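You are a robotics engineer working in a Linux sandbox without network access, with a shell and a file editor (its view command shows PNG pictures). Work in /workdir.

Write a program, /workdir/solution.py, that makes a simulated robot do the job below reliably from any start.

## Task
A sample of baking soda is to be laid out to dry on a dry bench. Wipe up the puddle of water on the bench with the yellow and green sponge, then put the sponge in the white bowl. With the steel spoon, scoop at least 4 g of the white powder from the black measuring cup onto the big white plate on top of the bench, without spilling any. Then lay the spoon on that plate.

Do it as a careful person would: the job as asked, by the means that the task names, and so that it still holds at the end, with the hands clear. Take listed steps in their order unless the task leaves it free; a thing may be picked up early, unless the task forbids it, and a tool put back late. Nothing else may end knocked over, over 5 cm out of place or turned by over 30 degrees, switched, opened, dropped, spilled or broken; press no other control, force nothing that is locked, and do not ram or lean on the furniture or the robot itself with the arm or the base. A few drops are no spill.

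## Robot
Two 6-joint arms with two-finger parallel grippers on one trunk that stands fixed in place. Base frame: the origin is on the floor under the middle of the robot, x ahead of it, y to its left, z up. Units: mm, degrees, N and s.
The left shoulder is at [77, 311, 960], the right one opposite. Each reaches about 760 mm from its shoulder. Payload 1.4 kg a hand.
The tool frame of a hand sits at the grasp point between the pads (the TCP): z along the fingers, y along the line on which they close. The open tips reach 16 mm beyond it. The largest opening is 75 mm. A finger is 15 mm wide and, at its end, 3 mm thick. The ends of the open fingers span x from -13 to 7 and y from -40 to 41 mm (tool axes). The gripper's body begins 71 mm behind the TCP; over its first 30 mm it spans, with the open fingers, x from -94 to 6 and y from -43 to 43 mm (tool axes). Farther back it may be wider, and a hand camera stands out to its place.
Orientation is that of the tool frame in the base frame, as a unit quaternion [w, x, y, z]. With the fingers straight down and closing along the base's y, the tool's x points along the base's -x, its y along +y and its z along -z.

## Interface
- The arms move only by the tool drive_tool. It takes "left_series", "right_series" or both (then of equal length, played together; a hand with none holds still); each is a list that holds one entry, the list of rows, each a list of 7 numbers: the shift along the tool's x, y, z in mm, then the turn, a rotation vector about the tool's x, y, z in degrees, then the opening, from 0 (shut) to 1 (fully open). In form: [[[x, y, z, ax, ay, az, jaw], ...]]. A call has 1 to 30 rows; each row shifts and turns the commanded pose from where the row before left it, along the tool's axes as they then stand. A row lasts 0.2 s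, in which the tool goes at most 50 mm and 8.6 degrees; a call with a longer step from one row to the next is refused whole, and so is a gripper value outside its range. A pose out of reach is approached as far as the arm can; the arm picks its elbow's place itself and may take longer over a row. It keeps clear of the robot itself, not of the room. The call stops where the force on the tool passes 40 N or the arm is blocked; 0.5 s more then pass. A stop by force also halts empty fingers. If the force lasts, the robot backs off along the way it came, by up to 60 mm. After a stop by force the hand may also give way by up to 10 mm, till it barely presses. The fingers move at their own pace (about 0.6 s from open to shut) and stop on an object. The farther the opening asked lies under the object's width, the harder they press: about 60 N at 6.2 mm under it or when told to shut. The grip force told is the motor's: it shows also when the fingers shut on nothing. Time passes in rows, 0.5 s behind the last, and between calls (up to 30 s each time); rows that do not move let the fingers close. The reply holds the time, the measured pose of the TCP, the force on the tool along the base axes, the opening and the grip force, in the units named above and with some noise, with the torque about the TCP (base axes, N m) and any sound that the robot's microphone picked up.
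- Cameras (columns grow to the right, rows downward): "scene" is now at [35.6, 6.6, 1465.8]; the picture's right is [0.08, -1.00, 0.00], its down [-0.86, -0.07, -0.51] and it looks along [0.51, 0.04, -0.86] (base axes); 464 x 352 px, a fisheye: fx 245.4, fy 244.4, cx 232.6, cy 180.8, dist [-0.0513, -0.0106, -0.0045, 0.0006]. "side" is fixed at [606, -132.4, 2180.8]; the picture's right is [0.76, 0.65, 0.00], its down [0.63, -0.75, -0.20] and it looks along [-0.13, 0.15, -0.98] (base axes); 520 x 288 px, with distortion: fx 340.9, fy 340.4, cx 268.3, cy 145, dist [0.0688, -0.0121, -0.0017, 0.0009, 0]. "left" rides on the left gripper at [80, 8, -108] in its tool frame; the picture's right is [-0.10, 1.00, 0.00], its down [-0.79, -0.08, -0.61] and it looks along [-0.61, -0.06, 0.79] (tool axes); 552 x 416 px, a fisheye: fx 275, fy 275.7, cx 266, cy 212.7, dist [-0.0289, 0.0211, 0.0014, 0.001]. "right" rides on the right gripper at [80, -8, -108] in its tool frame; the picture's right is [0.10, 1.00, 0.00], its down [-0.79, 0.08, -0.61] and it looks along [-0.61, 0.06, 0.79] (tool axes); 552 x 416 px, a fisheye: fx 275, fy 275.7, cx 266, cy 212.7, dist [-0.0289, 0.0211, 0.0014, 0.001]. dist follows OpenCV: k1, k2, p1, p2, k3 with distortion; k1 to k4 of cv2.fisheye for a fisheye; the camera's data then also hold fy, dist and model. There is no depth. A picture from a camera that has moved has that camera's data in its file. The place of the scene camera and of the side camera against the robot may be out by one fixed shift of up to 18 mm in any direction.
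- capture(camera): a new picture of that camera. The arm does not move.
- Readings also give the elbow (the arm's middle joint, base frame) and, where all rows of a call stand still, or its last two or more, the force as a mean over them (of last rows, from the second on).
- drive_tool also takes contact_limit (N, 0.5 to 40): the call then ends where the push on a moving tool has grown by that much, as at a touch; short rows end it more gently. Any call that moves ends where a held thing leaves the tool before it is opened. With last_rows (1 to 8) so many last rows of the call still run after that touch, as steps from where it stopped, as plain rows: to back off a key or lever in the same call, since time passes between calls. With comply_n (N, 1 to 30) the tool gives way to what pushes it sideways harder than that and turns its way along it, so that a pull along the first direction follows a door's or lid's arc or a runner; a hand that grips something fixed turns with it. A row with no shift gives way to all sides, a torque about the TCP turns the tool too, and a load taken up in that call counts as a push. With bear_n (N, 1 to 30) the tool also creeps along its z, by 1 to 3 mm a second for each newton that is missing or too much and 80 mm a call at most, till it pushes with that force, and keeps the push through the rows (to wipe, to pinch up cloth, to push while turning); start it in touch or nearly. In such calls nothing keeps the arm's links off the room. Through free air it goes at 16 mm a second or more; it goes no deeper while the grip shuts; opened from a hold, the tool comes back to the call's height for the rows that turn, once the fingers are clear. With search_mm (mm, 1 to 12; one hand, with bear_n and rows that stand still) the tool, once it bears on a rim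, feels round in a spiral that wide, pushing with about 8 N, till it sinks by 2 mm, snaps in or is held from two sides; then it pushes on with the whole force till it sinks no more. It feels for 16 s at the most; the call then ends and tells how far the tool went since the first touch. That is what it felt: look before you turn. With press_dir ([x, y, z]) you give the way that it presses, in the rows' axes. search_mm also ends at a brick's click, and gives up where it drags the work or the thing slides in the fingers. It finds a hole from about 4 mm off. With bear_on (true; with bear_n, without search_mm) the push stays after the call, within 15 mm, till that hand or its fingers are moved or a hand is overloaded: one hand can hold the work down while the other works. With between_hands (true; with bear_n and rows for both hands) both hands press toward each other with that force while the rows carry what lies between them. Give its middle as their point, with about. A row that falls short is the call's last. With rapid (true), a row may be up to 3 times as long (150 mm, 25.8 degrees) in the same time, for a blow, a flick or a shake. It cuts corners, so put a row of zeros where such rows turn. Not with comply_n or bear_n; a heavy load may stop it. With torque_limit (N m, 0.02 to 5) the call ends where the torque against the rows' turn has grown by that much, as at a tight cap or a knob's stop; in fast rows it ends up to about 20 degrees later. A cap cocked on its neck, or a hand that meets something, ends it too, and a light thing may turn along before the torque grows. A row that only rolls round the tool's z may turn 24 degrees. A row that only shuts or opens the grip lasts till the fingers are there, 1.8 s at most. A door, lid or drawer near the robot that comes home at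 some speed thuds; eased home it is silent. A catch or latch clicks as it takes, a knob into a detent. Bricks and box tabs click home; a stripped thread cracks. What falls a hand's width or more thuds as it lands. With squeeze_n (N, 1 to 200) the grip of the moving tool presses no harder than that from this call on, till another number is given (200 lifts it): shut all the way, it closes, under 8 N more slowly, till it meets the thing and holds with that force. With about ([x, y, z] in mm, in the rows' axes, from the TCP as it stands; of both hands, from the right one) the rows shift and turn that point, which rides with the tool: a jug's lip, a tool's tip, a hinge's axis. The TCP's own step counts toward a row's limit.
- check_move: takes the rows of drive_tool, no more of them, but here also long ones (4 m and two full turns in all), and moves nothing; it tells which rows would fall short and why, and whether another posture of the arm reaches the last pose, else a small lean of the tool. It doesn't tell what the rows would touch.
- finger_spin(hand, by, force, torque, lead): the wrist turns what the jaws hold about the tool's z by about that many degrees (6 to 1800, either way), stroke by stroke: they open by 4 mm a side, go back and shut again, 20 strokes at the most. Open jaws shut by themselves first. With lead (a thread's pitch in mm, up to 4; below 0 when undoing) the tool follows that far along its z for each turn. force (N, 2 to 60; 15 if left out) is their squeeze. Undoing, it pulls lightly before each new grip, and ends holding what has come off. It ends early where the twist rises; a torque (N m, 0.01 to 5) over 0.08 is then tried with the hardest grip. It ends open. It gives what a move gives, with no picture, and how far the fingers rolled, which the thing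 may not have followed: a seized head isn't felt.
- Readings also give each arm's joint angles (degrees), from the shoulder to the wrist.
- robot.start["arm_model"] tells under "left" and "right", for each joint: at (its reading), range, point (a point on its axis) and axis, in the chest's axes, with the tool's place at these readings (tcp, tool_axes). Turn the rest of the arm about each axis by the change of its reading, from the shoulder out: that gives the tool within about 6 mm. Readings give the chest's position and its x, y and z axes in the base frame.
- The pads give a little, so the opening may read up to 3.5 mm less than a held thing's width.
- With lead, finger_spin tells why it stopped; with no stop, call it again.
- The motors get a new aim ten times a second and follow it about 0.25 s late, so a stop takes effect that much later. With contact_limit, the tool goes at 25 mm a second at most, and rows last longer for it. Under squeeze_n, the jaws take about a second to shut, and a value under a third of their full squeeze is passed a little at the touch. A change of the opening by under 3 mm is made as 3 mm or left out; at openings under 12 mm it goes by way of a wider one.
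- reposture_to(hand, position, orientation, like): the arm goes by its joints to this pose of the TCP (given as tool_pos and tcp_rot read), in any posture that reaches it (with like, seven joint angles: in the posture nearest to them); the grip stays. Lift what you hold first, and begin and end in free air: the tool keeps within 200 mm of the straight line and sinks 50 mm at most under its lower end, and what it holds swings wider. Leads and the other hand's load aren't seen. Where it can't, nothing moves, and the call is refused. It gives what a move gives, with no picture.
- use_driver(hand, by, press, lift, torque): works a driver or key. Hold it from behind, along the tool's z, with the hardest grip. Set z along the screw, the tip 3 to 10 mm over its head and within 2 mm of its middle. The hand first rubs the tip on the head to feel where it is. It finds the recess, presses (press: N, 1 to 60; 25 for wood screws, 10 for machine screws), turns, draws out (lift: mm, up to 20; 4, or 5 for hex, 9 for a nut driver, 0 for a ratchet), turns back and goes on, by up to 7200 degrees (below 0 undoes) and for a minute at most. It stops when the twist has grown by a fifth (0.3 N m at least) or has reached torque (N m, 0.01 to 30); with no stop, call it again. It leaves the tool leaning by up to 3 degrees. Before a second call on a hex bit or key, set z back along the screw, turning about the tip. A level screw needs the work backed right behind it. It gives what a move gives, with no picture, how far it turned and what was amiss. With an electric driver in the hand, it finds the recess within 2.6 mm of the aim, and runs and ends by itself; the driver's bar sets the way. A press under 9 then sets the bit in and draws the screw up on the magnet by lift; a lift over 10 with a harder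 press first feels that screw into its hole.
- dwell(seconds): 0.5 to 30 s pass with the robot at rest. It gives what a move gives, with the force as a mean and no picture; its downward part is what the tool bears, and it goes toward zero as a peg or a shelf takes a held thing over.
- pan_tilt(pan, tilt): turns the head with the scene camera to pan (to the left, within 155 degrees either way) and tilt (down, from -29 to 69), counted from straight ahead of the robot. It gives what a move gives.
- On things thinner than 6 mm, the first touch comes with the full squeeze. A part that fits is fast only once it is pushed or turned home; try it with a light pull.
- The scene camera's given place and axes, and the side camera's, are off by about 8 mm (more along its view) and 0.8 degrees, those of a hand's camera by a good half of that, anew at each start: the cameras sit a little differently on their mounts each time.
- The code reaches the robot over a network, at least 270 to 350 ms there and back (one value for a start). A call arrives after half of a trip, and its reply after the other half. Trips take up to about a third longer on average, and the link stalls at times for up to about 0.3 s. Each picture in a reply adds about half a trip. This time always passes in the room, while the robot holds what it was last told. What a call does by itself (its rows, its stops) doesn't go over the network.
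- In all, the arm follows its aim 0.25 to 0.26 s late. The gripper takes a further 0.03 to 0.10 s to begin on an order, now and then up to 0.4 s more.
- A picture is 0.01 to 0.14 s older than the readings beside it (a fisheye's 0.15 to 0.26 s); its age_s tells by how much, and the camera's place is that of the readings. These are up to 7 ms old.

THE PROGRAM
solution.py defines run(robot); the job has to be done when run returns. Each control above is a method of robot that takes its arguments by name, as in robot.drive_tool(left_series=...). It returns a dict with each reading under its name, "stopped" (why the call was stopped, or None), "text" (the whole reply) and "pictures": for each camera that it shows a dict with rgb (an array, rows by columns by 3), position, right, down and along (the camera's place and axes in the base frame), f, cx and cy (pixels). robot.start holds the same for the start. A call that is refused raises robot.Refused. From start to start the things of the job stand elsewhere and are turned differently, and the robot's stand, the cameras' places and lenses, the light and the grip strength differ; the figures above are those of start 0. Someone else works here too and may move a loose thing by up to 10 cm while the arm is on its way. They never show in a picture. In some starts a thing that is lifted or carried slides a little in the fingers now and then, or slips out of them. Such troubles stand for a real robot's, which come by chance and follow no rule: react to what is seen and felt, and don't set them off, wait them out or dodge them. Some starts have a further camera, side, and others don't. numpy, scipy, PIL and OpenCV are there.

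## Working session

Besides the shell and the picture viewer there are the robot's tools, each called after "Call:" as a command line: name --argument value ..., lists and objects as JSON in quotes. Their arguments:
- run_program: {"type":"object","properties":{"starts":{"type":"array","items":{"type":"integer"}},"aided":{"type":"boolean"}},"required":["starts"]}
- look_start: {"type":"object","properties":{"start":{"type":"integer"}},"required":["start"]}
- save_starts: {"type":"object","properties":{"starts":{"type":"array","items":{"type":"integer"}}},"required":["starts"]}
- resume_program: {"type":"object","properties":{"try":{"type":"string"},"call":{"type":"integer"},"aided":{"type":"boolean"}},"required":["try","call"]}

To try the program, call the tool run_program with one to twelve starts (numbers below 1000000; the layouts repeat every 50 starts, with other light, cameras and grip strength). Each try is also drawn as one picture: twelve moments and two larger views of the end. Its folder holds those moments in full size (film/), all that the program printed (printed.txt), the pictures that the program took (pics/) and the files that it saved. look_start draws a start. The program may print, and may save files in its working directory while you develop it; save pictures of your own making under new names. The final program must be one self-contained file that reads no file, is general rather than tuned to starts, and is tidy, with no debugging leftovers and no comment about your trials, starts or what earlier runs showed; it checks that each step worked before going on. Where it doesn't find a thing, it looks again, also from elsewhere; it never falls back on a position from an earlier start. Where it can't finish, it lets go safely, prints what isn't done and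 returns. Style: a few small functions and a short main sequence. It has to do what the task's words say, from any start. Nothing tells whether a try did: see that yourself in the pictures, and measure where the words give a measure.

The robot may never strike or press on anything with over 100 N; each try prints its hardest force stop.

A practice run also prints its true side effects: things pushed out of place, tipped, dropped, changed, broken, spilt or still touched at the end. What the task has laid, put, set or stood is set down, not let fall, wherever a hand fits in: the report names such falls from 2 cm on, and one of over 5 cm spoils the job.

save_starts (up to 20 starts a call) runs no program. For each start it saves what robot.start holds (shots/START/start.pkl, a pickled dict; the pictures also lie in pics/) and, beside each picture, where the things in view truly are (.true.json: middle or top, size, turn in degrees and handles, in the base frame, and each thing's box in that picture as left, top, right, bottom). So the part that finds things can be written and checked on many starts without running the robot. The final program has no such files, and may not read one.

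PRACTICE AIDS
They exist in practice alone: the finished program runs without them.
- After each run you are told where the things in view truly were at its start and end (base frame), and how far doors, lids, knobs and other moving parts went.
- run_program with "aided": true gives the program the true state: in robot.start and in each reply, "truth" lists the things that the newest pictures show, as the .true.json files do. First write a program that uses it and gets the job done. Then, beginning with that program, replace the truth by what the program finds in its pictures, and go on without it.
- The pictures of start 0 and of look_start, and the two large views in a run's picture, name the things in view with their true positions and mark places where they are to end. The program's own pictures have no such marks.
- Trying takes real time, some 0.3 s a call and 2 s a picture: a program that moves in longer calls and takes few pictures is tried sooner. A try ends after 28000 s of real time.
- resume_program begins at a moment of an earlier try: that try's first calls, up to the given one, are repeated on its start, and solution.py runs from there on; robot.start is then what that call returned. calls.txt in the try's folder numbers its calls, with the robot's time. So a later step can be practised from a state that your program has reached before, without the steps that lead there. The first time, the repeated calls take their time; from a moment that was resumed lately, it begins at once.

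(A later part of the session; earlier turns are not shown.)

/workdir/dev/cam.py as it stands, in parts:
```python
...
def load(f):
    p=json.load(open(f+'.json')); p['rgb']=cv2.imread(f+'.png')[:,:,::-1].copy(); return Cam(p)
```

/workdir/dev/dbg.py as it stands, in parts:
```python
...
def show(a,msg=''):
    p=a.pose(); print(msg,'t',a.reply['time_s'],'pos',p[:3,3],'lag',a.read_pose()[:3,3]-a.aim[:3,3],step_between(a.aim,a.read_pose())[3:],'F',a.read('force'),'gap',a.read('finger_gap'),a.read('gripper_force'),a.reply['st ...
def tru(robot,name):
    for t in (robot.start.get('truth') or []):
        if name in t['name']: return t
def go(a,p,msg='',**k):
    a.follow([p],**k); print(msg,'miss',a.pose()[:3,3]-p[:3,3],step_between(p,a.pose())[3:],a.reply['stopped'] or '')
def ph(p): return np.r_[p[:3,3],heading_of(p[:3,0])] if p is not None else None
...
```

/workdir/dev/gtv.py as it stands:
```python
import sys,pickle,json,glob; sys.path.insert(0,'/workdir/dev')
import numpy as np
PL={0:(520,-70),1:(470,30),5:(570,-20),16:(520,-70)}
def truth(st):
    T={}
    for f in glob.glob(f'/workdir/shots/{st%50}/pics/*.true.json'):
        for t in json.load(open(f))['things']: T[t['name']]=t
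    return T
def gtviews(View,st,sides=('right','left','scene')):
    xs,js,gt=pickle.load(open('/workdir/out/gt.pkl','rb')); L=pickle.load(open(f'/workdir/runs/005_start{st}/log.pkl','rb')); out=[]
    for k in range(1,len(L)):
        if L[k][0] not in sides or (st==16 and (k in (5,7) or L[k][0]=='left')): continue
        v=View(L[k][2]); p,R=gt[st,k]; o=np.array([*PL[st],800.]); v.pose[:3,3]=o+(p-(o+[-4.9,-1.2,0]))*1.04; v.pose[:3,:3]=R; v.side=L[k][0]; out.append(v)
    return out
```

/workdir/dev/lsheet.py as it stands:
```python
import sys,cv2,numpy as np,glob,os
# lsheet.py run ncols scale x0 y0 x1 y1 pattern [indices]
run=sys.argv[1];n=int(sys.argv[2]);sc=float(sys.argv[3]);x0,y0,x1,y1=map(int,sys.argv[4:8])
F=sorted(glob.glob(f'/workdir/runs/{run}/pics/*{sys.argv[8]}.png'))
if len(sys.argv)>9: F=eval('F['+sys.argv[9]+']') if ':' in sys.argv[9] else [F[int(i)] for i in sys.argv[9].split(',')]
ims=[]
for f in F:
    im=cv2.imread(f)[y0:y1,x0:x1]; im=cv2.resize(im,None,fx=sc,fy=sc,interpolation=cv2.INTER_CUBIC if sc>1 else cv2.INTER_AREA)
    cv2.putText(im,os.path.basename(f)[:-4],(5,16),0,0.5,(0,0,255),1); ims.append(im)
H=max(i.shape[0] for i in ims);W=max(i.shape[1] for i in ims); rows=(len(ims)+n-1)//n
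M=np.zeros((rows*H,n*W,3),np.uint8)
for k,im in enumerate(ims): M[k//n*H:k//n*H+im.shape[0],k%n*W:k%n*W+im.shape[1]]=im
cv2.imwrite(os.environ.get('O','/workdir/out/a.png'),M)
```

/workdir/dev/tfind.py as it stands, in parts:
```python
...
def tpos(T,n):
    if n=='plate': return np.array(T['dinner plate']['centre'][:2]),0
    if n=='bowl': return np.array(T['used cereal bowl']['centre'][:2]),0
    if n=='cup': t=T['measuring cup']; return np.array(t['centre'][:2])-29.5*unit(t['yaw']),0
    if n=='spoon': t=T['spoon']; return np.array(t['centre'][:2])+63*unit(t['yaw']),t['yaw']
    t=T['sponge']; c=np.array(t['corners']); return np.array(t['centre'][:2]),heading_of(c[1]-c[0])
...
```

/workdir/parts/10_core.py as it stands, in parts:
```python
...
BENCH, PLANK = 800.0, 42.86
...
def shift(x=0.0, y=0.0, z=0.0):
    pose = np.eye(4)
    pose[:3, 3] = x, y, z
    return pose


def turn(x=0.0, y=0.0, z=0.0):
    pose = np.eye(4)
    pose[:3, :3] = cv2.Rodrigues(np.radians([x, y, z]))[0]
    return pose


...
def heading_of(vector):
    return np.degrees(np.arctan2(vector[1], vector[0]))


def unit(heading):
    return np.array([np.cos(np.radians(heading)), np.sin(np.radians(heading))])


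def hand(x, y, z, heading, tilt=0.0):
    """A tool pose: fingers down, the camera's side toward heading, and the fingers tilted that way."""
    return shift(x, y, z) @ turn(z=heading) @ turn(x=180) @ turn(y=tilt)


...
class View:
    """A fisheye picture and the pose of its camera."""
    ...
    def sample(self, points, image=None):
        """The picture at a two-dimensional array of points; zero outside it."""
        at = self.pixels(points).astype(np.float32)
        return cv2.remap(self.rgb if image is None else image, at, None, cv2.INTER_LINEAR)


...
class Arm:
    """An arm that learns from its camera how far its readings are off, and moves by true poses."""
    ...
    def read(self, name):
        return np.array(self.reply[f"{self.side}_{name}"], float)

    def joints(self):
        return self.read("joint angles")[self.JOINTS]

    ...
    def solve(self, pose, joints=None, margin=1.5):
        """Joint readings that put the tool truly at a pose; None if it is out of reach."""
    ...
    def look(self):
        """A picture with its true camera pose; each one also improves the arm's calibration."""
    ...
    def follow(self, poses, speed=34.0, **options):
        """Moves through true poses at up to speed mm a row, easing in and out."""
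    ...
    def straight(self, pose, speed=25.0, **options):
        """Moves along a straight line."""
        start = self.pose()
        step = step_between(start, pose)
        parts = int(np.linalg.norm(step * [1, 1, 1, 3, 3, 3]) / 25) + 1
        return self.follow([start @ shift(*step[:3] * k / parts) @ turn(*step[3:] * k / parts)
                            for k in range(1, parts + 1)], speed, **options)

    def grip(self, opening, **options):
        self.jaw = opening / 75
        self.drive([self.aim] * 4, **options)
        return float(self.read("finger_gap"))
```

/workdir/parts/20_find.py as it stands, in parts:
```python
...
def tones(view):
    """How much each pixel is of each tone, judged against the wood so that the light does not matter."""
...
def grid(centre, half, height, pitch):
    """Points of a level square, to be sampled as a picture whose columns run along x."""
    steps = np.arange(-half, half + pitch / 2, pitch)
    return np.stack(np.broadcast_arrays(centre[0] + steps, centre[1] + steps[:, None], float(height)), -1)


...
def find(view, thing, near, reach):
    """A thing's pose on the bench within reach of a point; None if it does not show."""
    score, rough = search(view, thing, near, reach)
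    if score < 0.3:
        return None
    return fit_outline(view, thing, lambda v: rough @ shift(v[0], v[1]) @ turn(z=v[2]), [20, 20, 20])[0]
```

View /workdir/out/a.png

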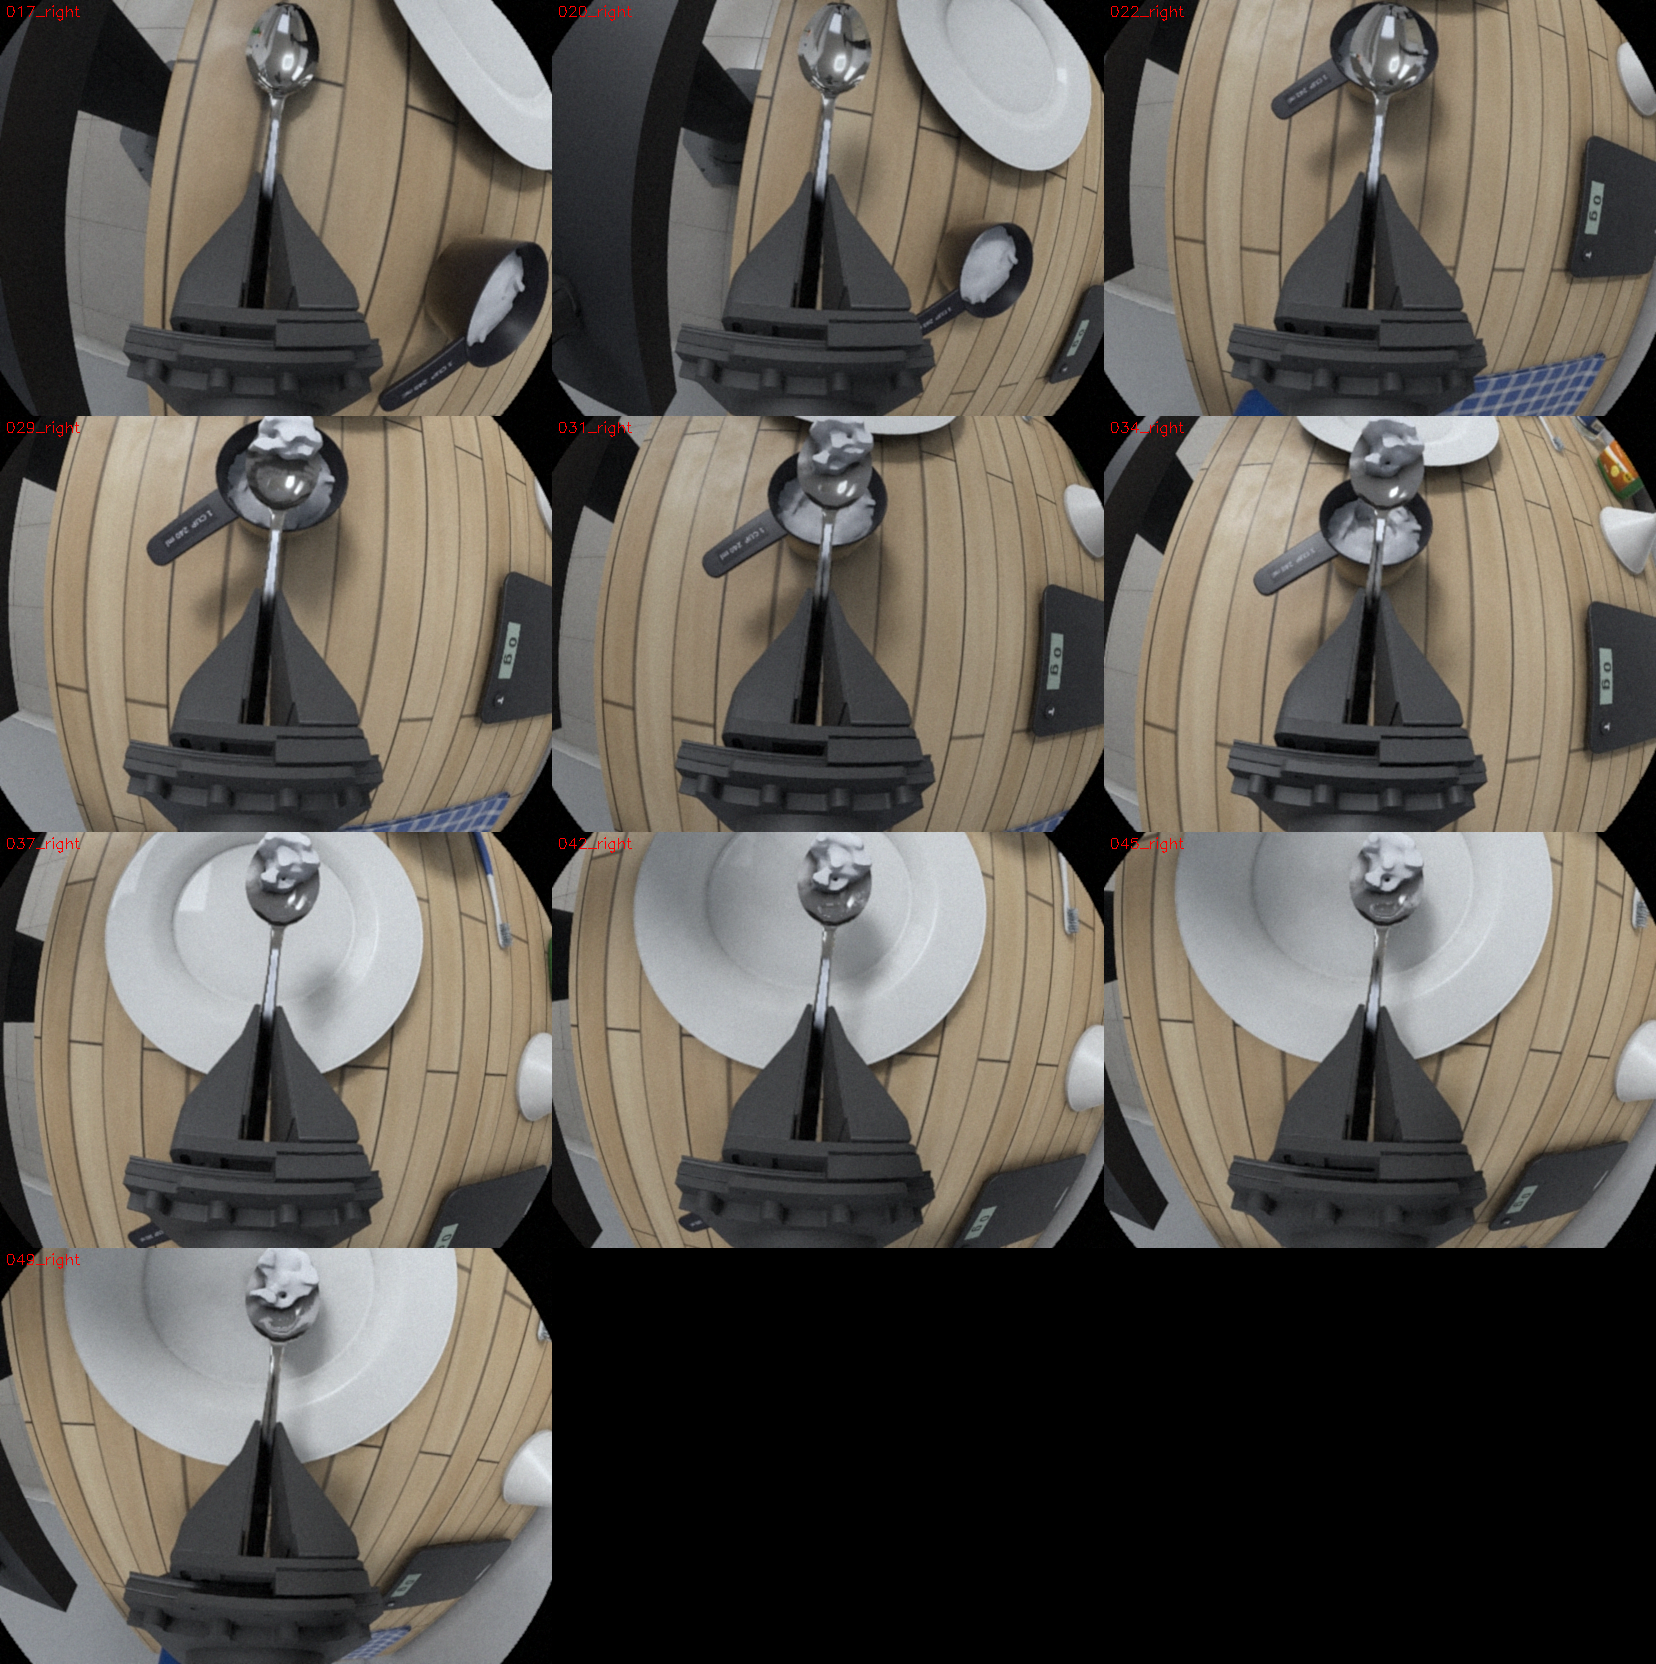

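```bash
cd /workdir && python dev/lsheet.py 010_start1 2 1.5 0 0 552 416 left 1:; ls runs/010_start1 runs/010_start1/film; python - <<'E'
import pickle
s=pickle.load(open('/workdir/shots/1/start.pkl','rb'))
for k,v in s['arm_model']['right'].items(): print(k,v)
E
```

```text
runs/010_start1:
calls.pkl
calls.txt
film
film.png
pics
printed.txt
solution.py

runs/010_start1/film:
00_0s.png
01_8s.png
02_15s.png
03_22s.png
04_28s.png
05_36s.png
06_48s.png
07_54s.png
08_62s.png
09_69s.png
10_76s.png
11_78s.png
at [43.88, 16.56, 0.0, 81.9, 81.09, 90.13, 43.69]
range [[-148.0, 173.0], [-88.0, 118.0], [0.0, 0.0], [2.0, 175.0], [-88.0, 88.0], [2.0, 178.0], [-118.0, 118.0]]
point [[60.0, -300.0, -40.9], [74.4, -286.1, 0.0], [74.4, -286.1, 0.0], [128.6, -233.9, 253.0], [309.7, -59.8, 276.3], [338.6, -32.1, 202.6], [310.4, -59.3, 167.0]]
axis [[0.0, 0.0, 1.0], [-0.6932, 0.7208, 0.0], [0.0, 0.0, 0.0], [-0.6932, 0.7208, 0.0], [-0.6932, 0.7208, 0.0], [-0.7207, -0.6932, -0.0077], [0.0072, 0.0037, -1.0]]
slides [False, False, False, False, False, False, False]
tcp [267.3, -59.0, 35.7]
tool_axes [[-1.0, -0.0034, -0.0072], [-0.0035, 1.0, 0.0037], [0.0072, 0.0037, -1.0]]
```

View /workdir/out/a.png

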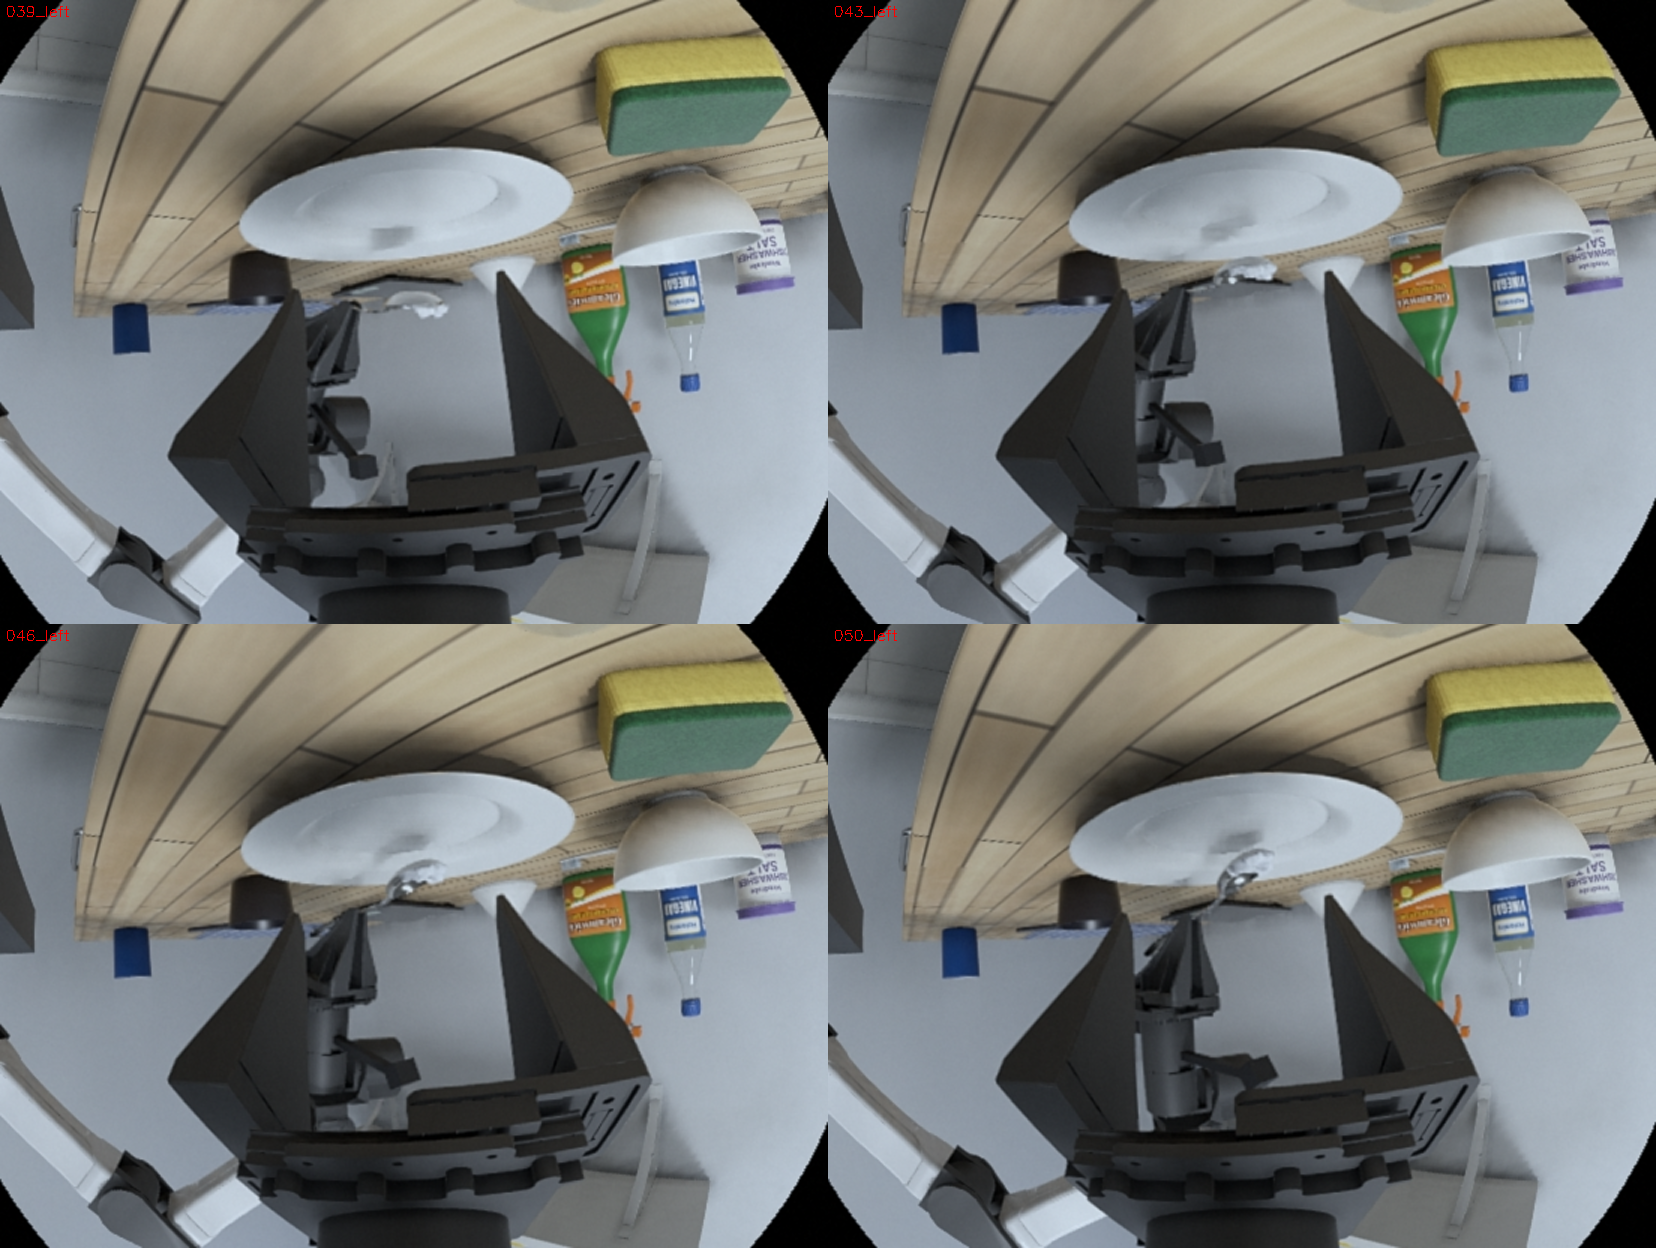

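View /workdir/runs/010_start1/film.png

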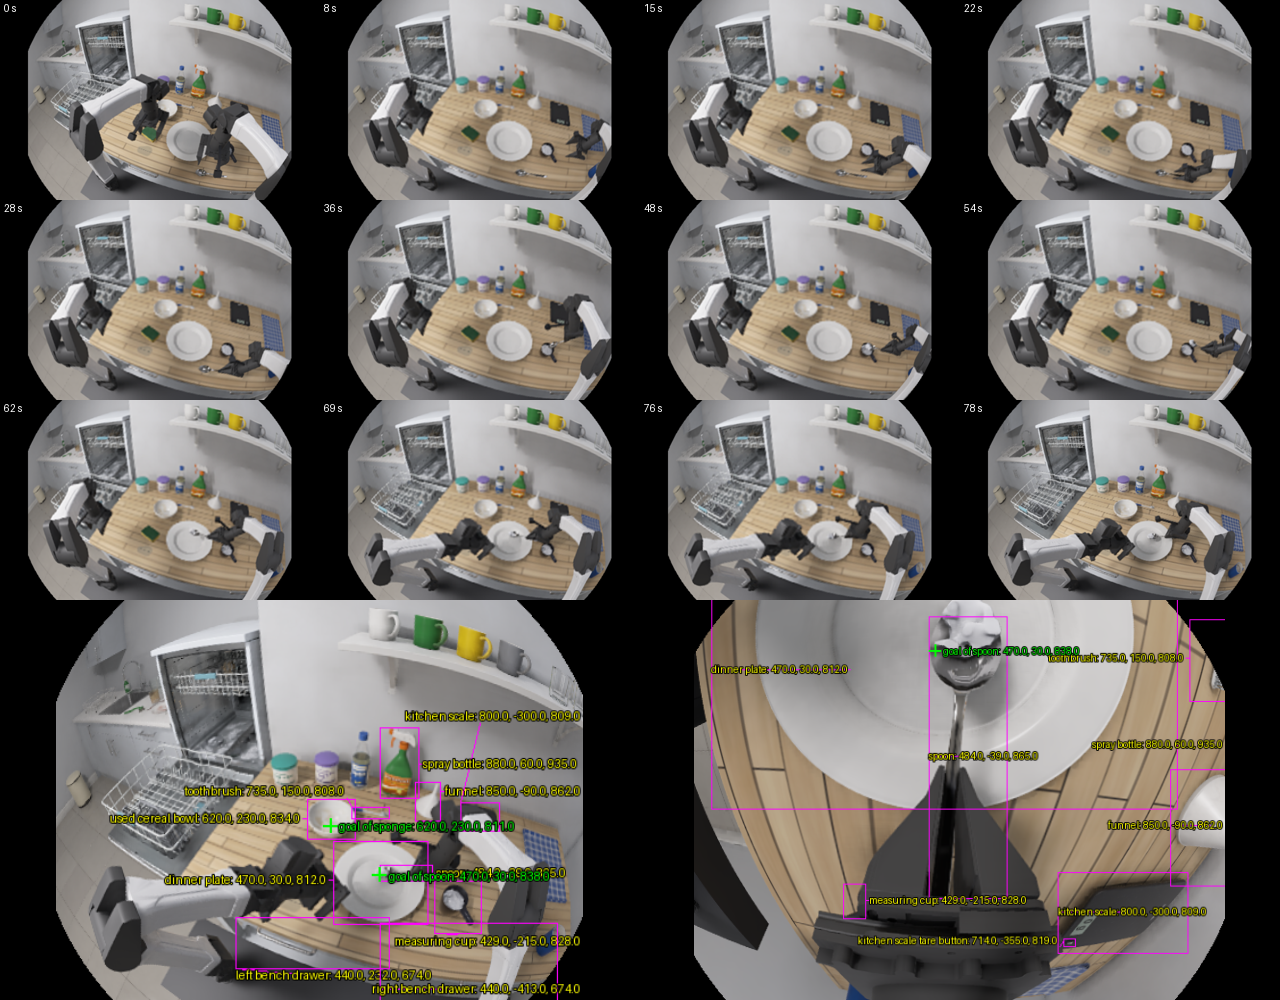

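```bash
cd /workdir && cat > dev/lib.py <<'E'
import sys,pickle,json,glob,os; sys.path.insert(0,'/workdir/dev')
for f in sorted(glob.glob('/workdir/parts/[0-4]*.py')): exec(compile(open(f).read(),f,'exec'))
from gtv import truth
np.set_printoptions(precision=1,suppress=True,linewidth=170)
def start(i): return pickle.load(open(f'/workdir/shots/{i}/start.pkl','rb'))
def tile(ims,n,path='/workdir/out/a.png'):
    H=max(i.shape[0] for i in ims);W=max(i.shape[1] for i in ims); rows=(len(ims)+n-1)//n
    M=np.zeros((rows*H,n*W,3),np.uint8)
    for k,im in enumerate(ims):
        if im.ndim==2: im=np.dstack([im]*3)
        M[k//n*H:k//n*H+im.shape[0],k%n*W:k%n*W+im.shape[1]]=np.clip(im,0,255)
    cv2.imwrite(path,M[...,::-1])
def label(im,s):
    im=np.ascontiguousarray(np.clip(im,0,255).astype(np.uint8)); cv2.putText(im,str(s),(4,14),0,0.5,(255,0,0),1); return im
def up(im): return np.ascontiguousarray(im.swapaxes(0,1)[::-1,::-1])   # plan: x up, y left
class Fake:
    def __init__(s,i): s.start=start(i)
def layout(i):
    T=truth(i); o={}
    t=T.get('spoon'); o['spoon']=None if t is None else shift(*t['centre'][:2],800)@turn(z=t['yaw'])@shift(63)
    t=T.get('measuring cup'); o['cup']=None if t is None else shift(*t['centre'][:2],800)@turn(z=t['yaw'])@shift(-29.5)
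    for k,n in (('plate','dinner plate'),('bowl','used cereal bowl'),('sponge','sponge')):
        t=T.get(n); o[k]=None if t is None else shift(*t['centre'][:2],800)@turn(z=t.get('yaw',0) or 0)
    return o
E
python - <<'E'
exec(open('/workdir/dev/lib.py').read())
ims=[]
for i in range(24):
    s=start(i); v=View(s['pictures']['scene'])
    ims.append(label(up(v.sample(grid((420,200),210,800,1.5)))*1.2,i))
tile(ims,6)
print(truth(0)['sponge'])
E
```

```text
{'name': 'sponge', 'centre': [492.0, 246.0, 816.0], 'corners': [[538.0, 217.0, 803.0], [501.0, 299.0, 803.0], [446.0, 274.0, 803.0], [483.0, 193.0, 817.0]], 'top_z': 832.0, 'box': [114, 232, 162, 277]}
```

View /workdir/out/a.png

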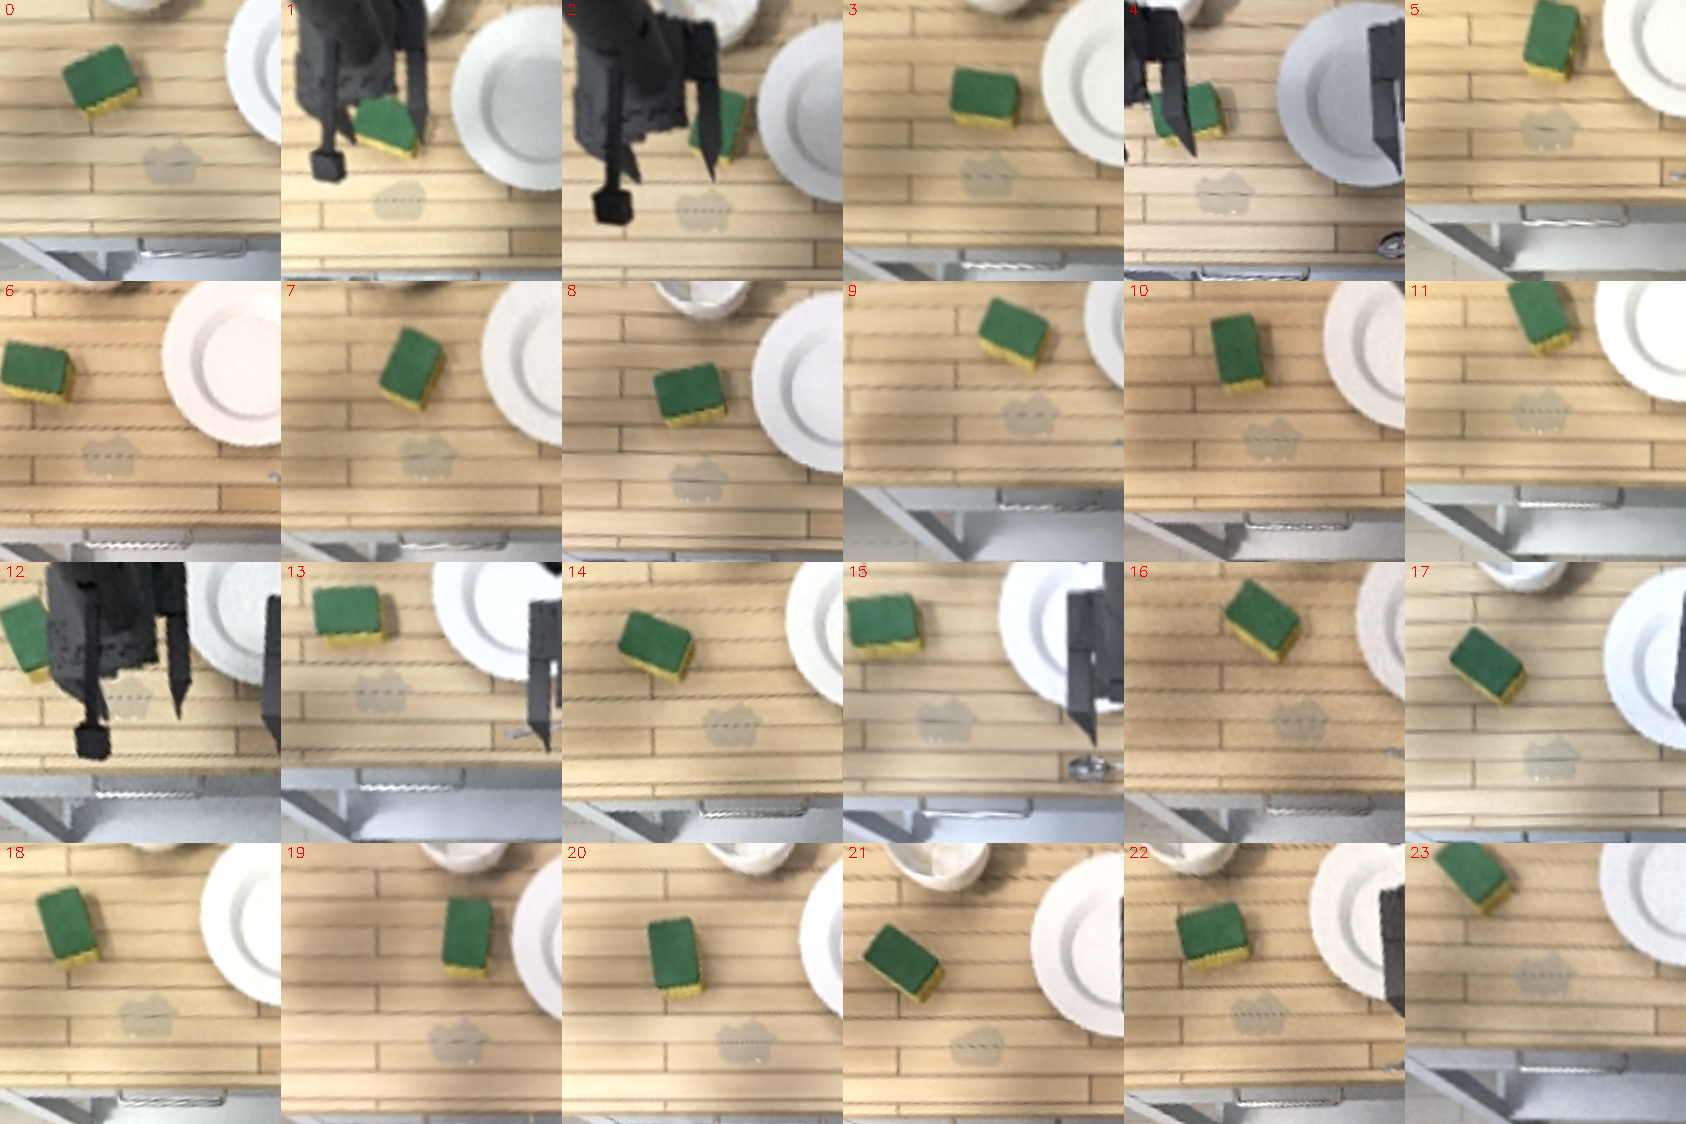

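```bash
cd /workdir && python - <<'E'
exec(open('/workdir/dev/lib.py').read())
ims=[]
for i in range(0,50,4):
    s=start(i)
    for c in ('scene','left'):
        v=View(s['pictures'][c]); g=grid((420,200),210,800,1.5)
        ims.append(label(np.dstack([up(v.sample(g,v.tones['warmth'].astype(np.float32)))*400+160]*3),f'{i} {c}'))
tile(ims[:24],6)
E
```

```text
(no output)
```

View /workdir/out/a.png

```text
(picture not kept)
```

```bash
cd /workdir && python - <<'E'
exec(open('/workdir/dev/lib.py').read())
f=Fake(1); R=Arm(f,'right')
import time
def maxreach(arm,z,dh,tilt,lean=0):
    lo,hi=250,800
    def ok(r):
        p=shift(60+r*np.cos(.3),-300+r*np.sin(.3),z)@turn(z=np.degrees(.3))@turn(y=-lean)@hand(0,0,0,dh,tilt)
        j=arm.joints().copy(); j[0]=17; j[5]=(180-dh)
        return arm.solve(p,j) is not None
    good=[r for r in range(150,800,10) if ok(r)]
    return (good[0],good[-1]) if good else None
for z in (820,880,950):
    for dh,t in ((180,0),(180,-15),(180,-30),(180,-45),(90,0),(90,30),(90,-30),(65,0),(65,30),(65,-30),(270,0),(270,30),(220,30),(220,0)):
        print(z,dh,t,[maxreach(R,z,dh,t,l) for l in (0,10,20)])
E
```

```text
820 180 0 [(150, 480), (150, 520), (150, 560)]
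820 180 -15 [(150, 540), (150, 580), (170, 630)]
820 180 -30 [(150, 610), (200, 650), (260, 680)]
820 180 -45 [(230, 670), (280, 700), (320, 730)]
820 90 0 [(150, 520), (150, 560), (150, 600)]
820 90 30 [(150, 500), (150, 540), (150, 570)]
820 90 -30 [(150, 510), (150, 560), (170, 600)]
820 65 0 [(150, 540), (150, 580), (160, 620)]
820 65 30 [(150, 580), (150, 610), (150, 650)]
820 65 -30 [None, None, None]
820 270 0 [(150, 520), (150, 560), (150, 600)]
820 270 30 [(150, 500), (150, 540), (150, 570)]
820 220 30 [(150, 360), (150, 410), (150, 460)]
820 220 0 [(150, 490), (150, 530), (150, 570)]
880 180 0 [(150, 460), (150, 500), (150, 550)]
880 180 -15 [(150, 520), (150, 570), (150, 610)]
880 180 -30 [(150, 590), (150, 630), (150, 680)]
880 180 -45 [(150, 660), (170, 690), (290, 730)]
880 90 0 [(150, 500), (150, 550), (150, 590)]
880 90 30 [(150, 480), (150, 530), (150, 560)]
880 90 -30 [(150, 490), (150, 540), (170, 590)]
880 65 0 [(150, 520), (150, 570), (150, 610)]
880 65 30 [(150, 570), (150, 600), (150, 640)]
880 65 -30 [None, None, None]
880 270 0 [(150, 500), (150, 550), (150, 590)]
880 270 30 [(150, 480), (150, 530), (150, 560)]
880 220 30 [(150, 320), (150, 380), (150, 440)]
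880 220 0 [(150, 470), (150, 510), (150, 560)]
950 180 0 [(150, 410), (150, 470), (150, 520)]
950 180 -15 [(150, 500), (150, 540), (150, 590)]
950 180 -30 [(150, 560), (150, 610), (150, 660)]
950 180 -45 [(150, 630), (150, 680), (190, 710)]
950 90 0 [(150, 450), (150, 520), (150, 560)]
950 90 30 [(150, 430), (150, 500), (150, 540)]
950 90 -30 [(150, 430), (150, 510), (170, 560)]
950 65 0 [(150, 470), (150, 540), (150, 590)]
950 65 30 [(150, 540), (150, 580), (150, 620)]
950 65 -30 [None, None, None]
950 270 0 [(150, 450), (150, 520), (150, 560)]
950 270 30 [(150, 430), (150, 500), (150, 540)]
950 220 30 [(150, 190), (150, 300), (150, 380)]
950 220 0 [(150, 420), (150, 480), (150, 530)]
```

```bash
cd /workdir && cat >> parts/20_find.py <<'E'


def wetness(view, near, reach):
    """Points of the bench and how much greyer each is than the same plank to both sides; NaN where hidden."""
    points = grid(near, reach, BENCH, 2.0)
    warmth, light = (view.sample(points, view.tones[tone]) for tone in ("warmth", "light"))
    bare = (view.sample(points, view.clear) > 0.9) & (abs(warmth) < 0.24) & (light > -0.7)
    bare = ndimage.binary_erosion(ndimage.binary_closing(bare, iterations=1), iterations=4)
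    smooth = ndimage.gaussian_filter(warmth * bare, 1.5) / np.maximum(ndimage.gaussian_filter(1.0 * bare, 1.5), 0.01)
    dry = ndimage.grey_closing(np.where(bare, smooth, -1), (65, 1))
    return points, np.where(bare, dry - smooth, np.nan)
E
cat > dev/t1.py <<'E'
exec(open('/workdir/dev/lib.py').read())
ims=[]
for i in range(0,50,2):
    s=start(i)
    for c in ('scene','left'):
        v=View(s['pictures'][c]); p,w=wetness(v,(420,200),250)
        im=np.dstack([up(np.nan_to_num(w))*2000]*3); im[up(np.isnan(w))]=(0,0,90)
        ims.append(label(im,f'{i} {c}'))
tile(ims[:48],8)
E
python dev/t1.py
cat > dev/e4.py <<'E'
@recorded
def run(robot):
    global VERB
    L,R=Arm(robot,'left'),Arm(robot,'right')
    VERB=False
    L.look(); R.follow([hand(250,-420,1000,180)])
    t=tru(robot,'sponge'); sg=np.array(t['centre'][:2]); bw=np.array(tru(robot,'bowl')['centre'][:2])
    go(L,hand(*(sg-[90,0]),950,140,-10)); L.look()
    go(L,hand(*(sg-[60,0]),930,200,-20)); v=L.look(); sp=find(v,'sponge',sg,60); print('sponge',ph(sp))
    go(L,hand(*(sg-[40,0]),950,180,-20)); v=L.look()
    p,w=wetness(v,(370,200),150); w=ndimage.gaussian_filter(np.nan_to_num(w),8); pd=p[np.unravel_index(w.argmax(),w.shape)][:2]; print('puddle',pd,w.max()*100)
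    rho=heading_of(sp[:2,3]-[60,300]); h=heading_of(sp[:2,0])
    if np.cos(np.radians(h-rho))>0: h+=180
    for lean in (0,5,10,15):
        G=shift(*sp[:2,3],824)@turn(z=rho)@turn(y=-lean)@hand(0,0,0,h-rho,-20)
        if L.solve(shift(z=50)@G) is not None: break
    print('lean',lean,'h',h,'rho',rho)
    go(L,shift(z=50)@G); v=L.look(); s2=find(v,'sponge',sp[:2,3],30); print('sponge',ph(s2))
    G=shift(*(s2-sp)[:3,3])@G
    L.straight(G); show(L,'down'); L.look()
    L.grip(0,squeeze_n=8); L.grip(0); show(L,'grip'); L.look()
    L.straight(shift(z=50)@G); show(L,'up'); L.look()
    W=lambda x,y,z: hand(pd[0]+x,pd[1]+y,z,180,-20)
    go(L,W(70,0,920)); L.look(); robot.capture(camera='scene')
    for k,(z,y0,y1) in enumerate(((821,80,-40),(821,80,-40),(817,80,-40))):
        go(L,W(0,y0,850)); show(L,'above'); L.straight(W(0,y0,z),speed=8); show(L,'pressed'); L.look()
        L.straight(W(0,y1,z),speed=10); show(L,'stroke'); L.look()
        L.straight(W(0,y1,850)); go(L,W(70,0,920)); L.look()
    rho=heading_of(bw-[60,300])
    go(L,hand(*(bw-90*unit(rho)),950,rho+180,-35)); v=L.look(); b=find(v,'bowl',bw,40); print('bowl',ph(b),bw)
    if b is not None: bw=b[:2,3]
    go(L,hand(*bw,910,rho+180,-45)); L.look()
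    L.straight(hand(*bw,825,rho+180,-40),speed=4,contact_limit=6); show(L,'in bowl'); L.look()
    L.grip(75); L.look()
    L.straight(hand(*(bw-30*unit(rho)),920,rho+180,-45)); L.look()
E
cat parts/10_core.py parts/20_find.py dev/dbg.py dev/e4.py > solution.py
```

```text
(no output)
```

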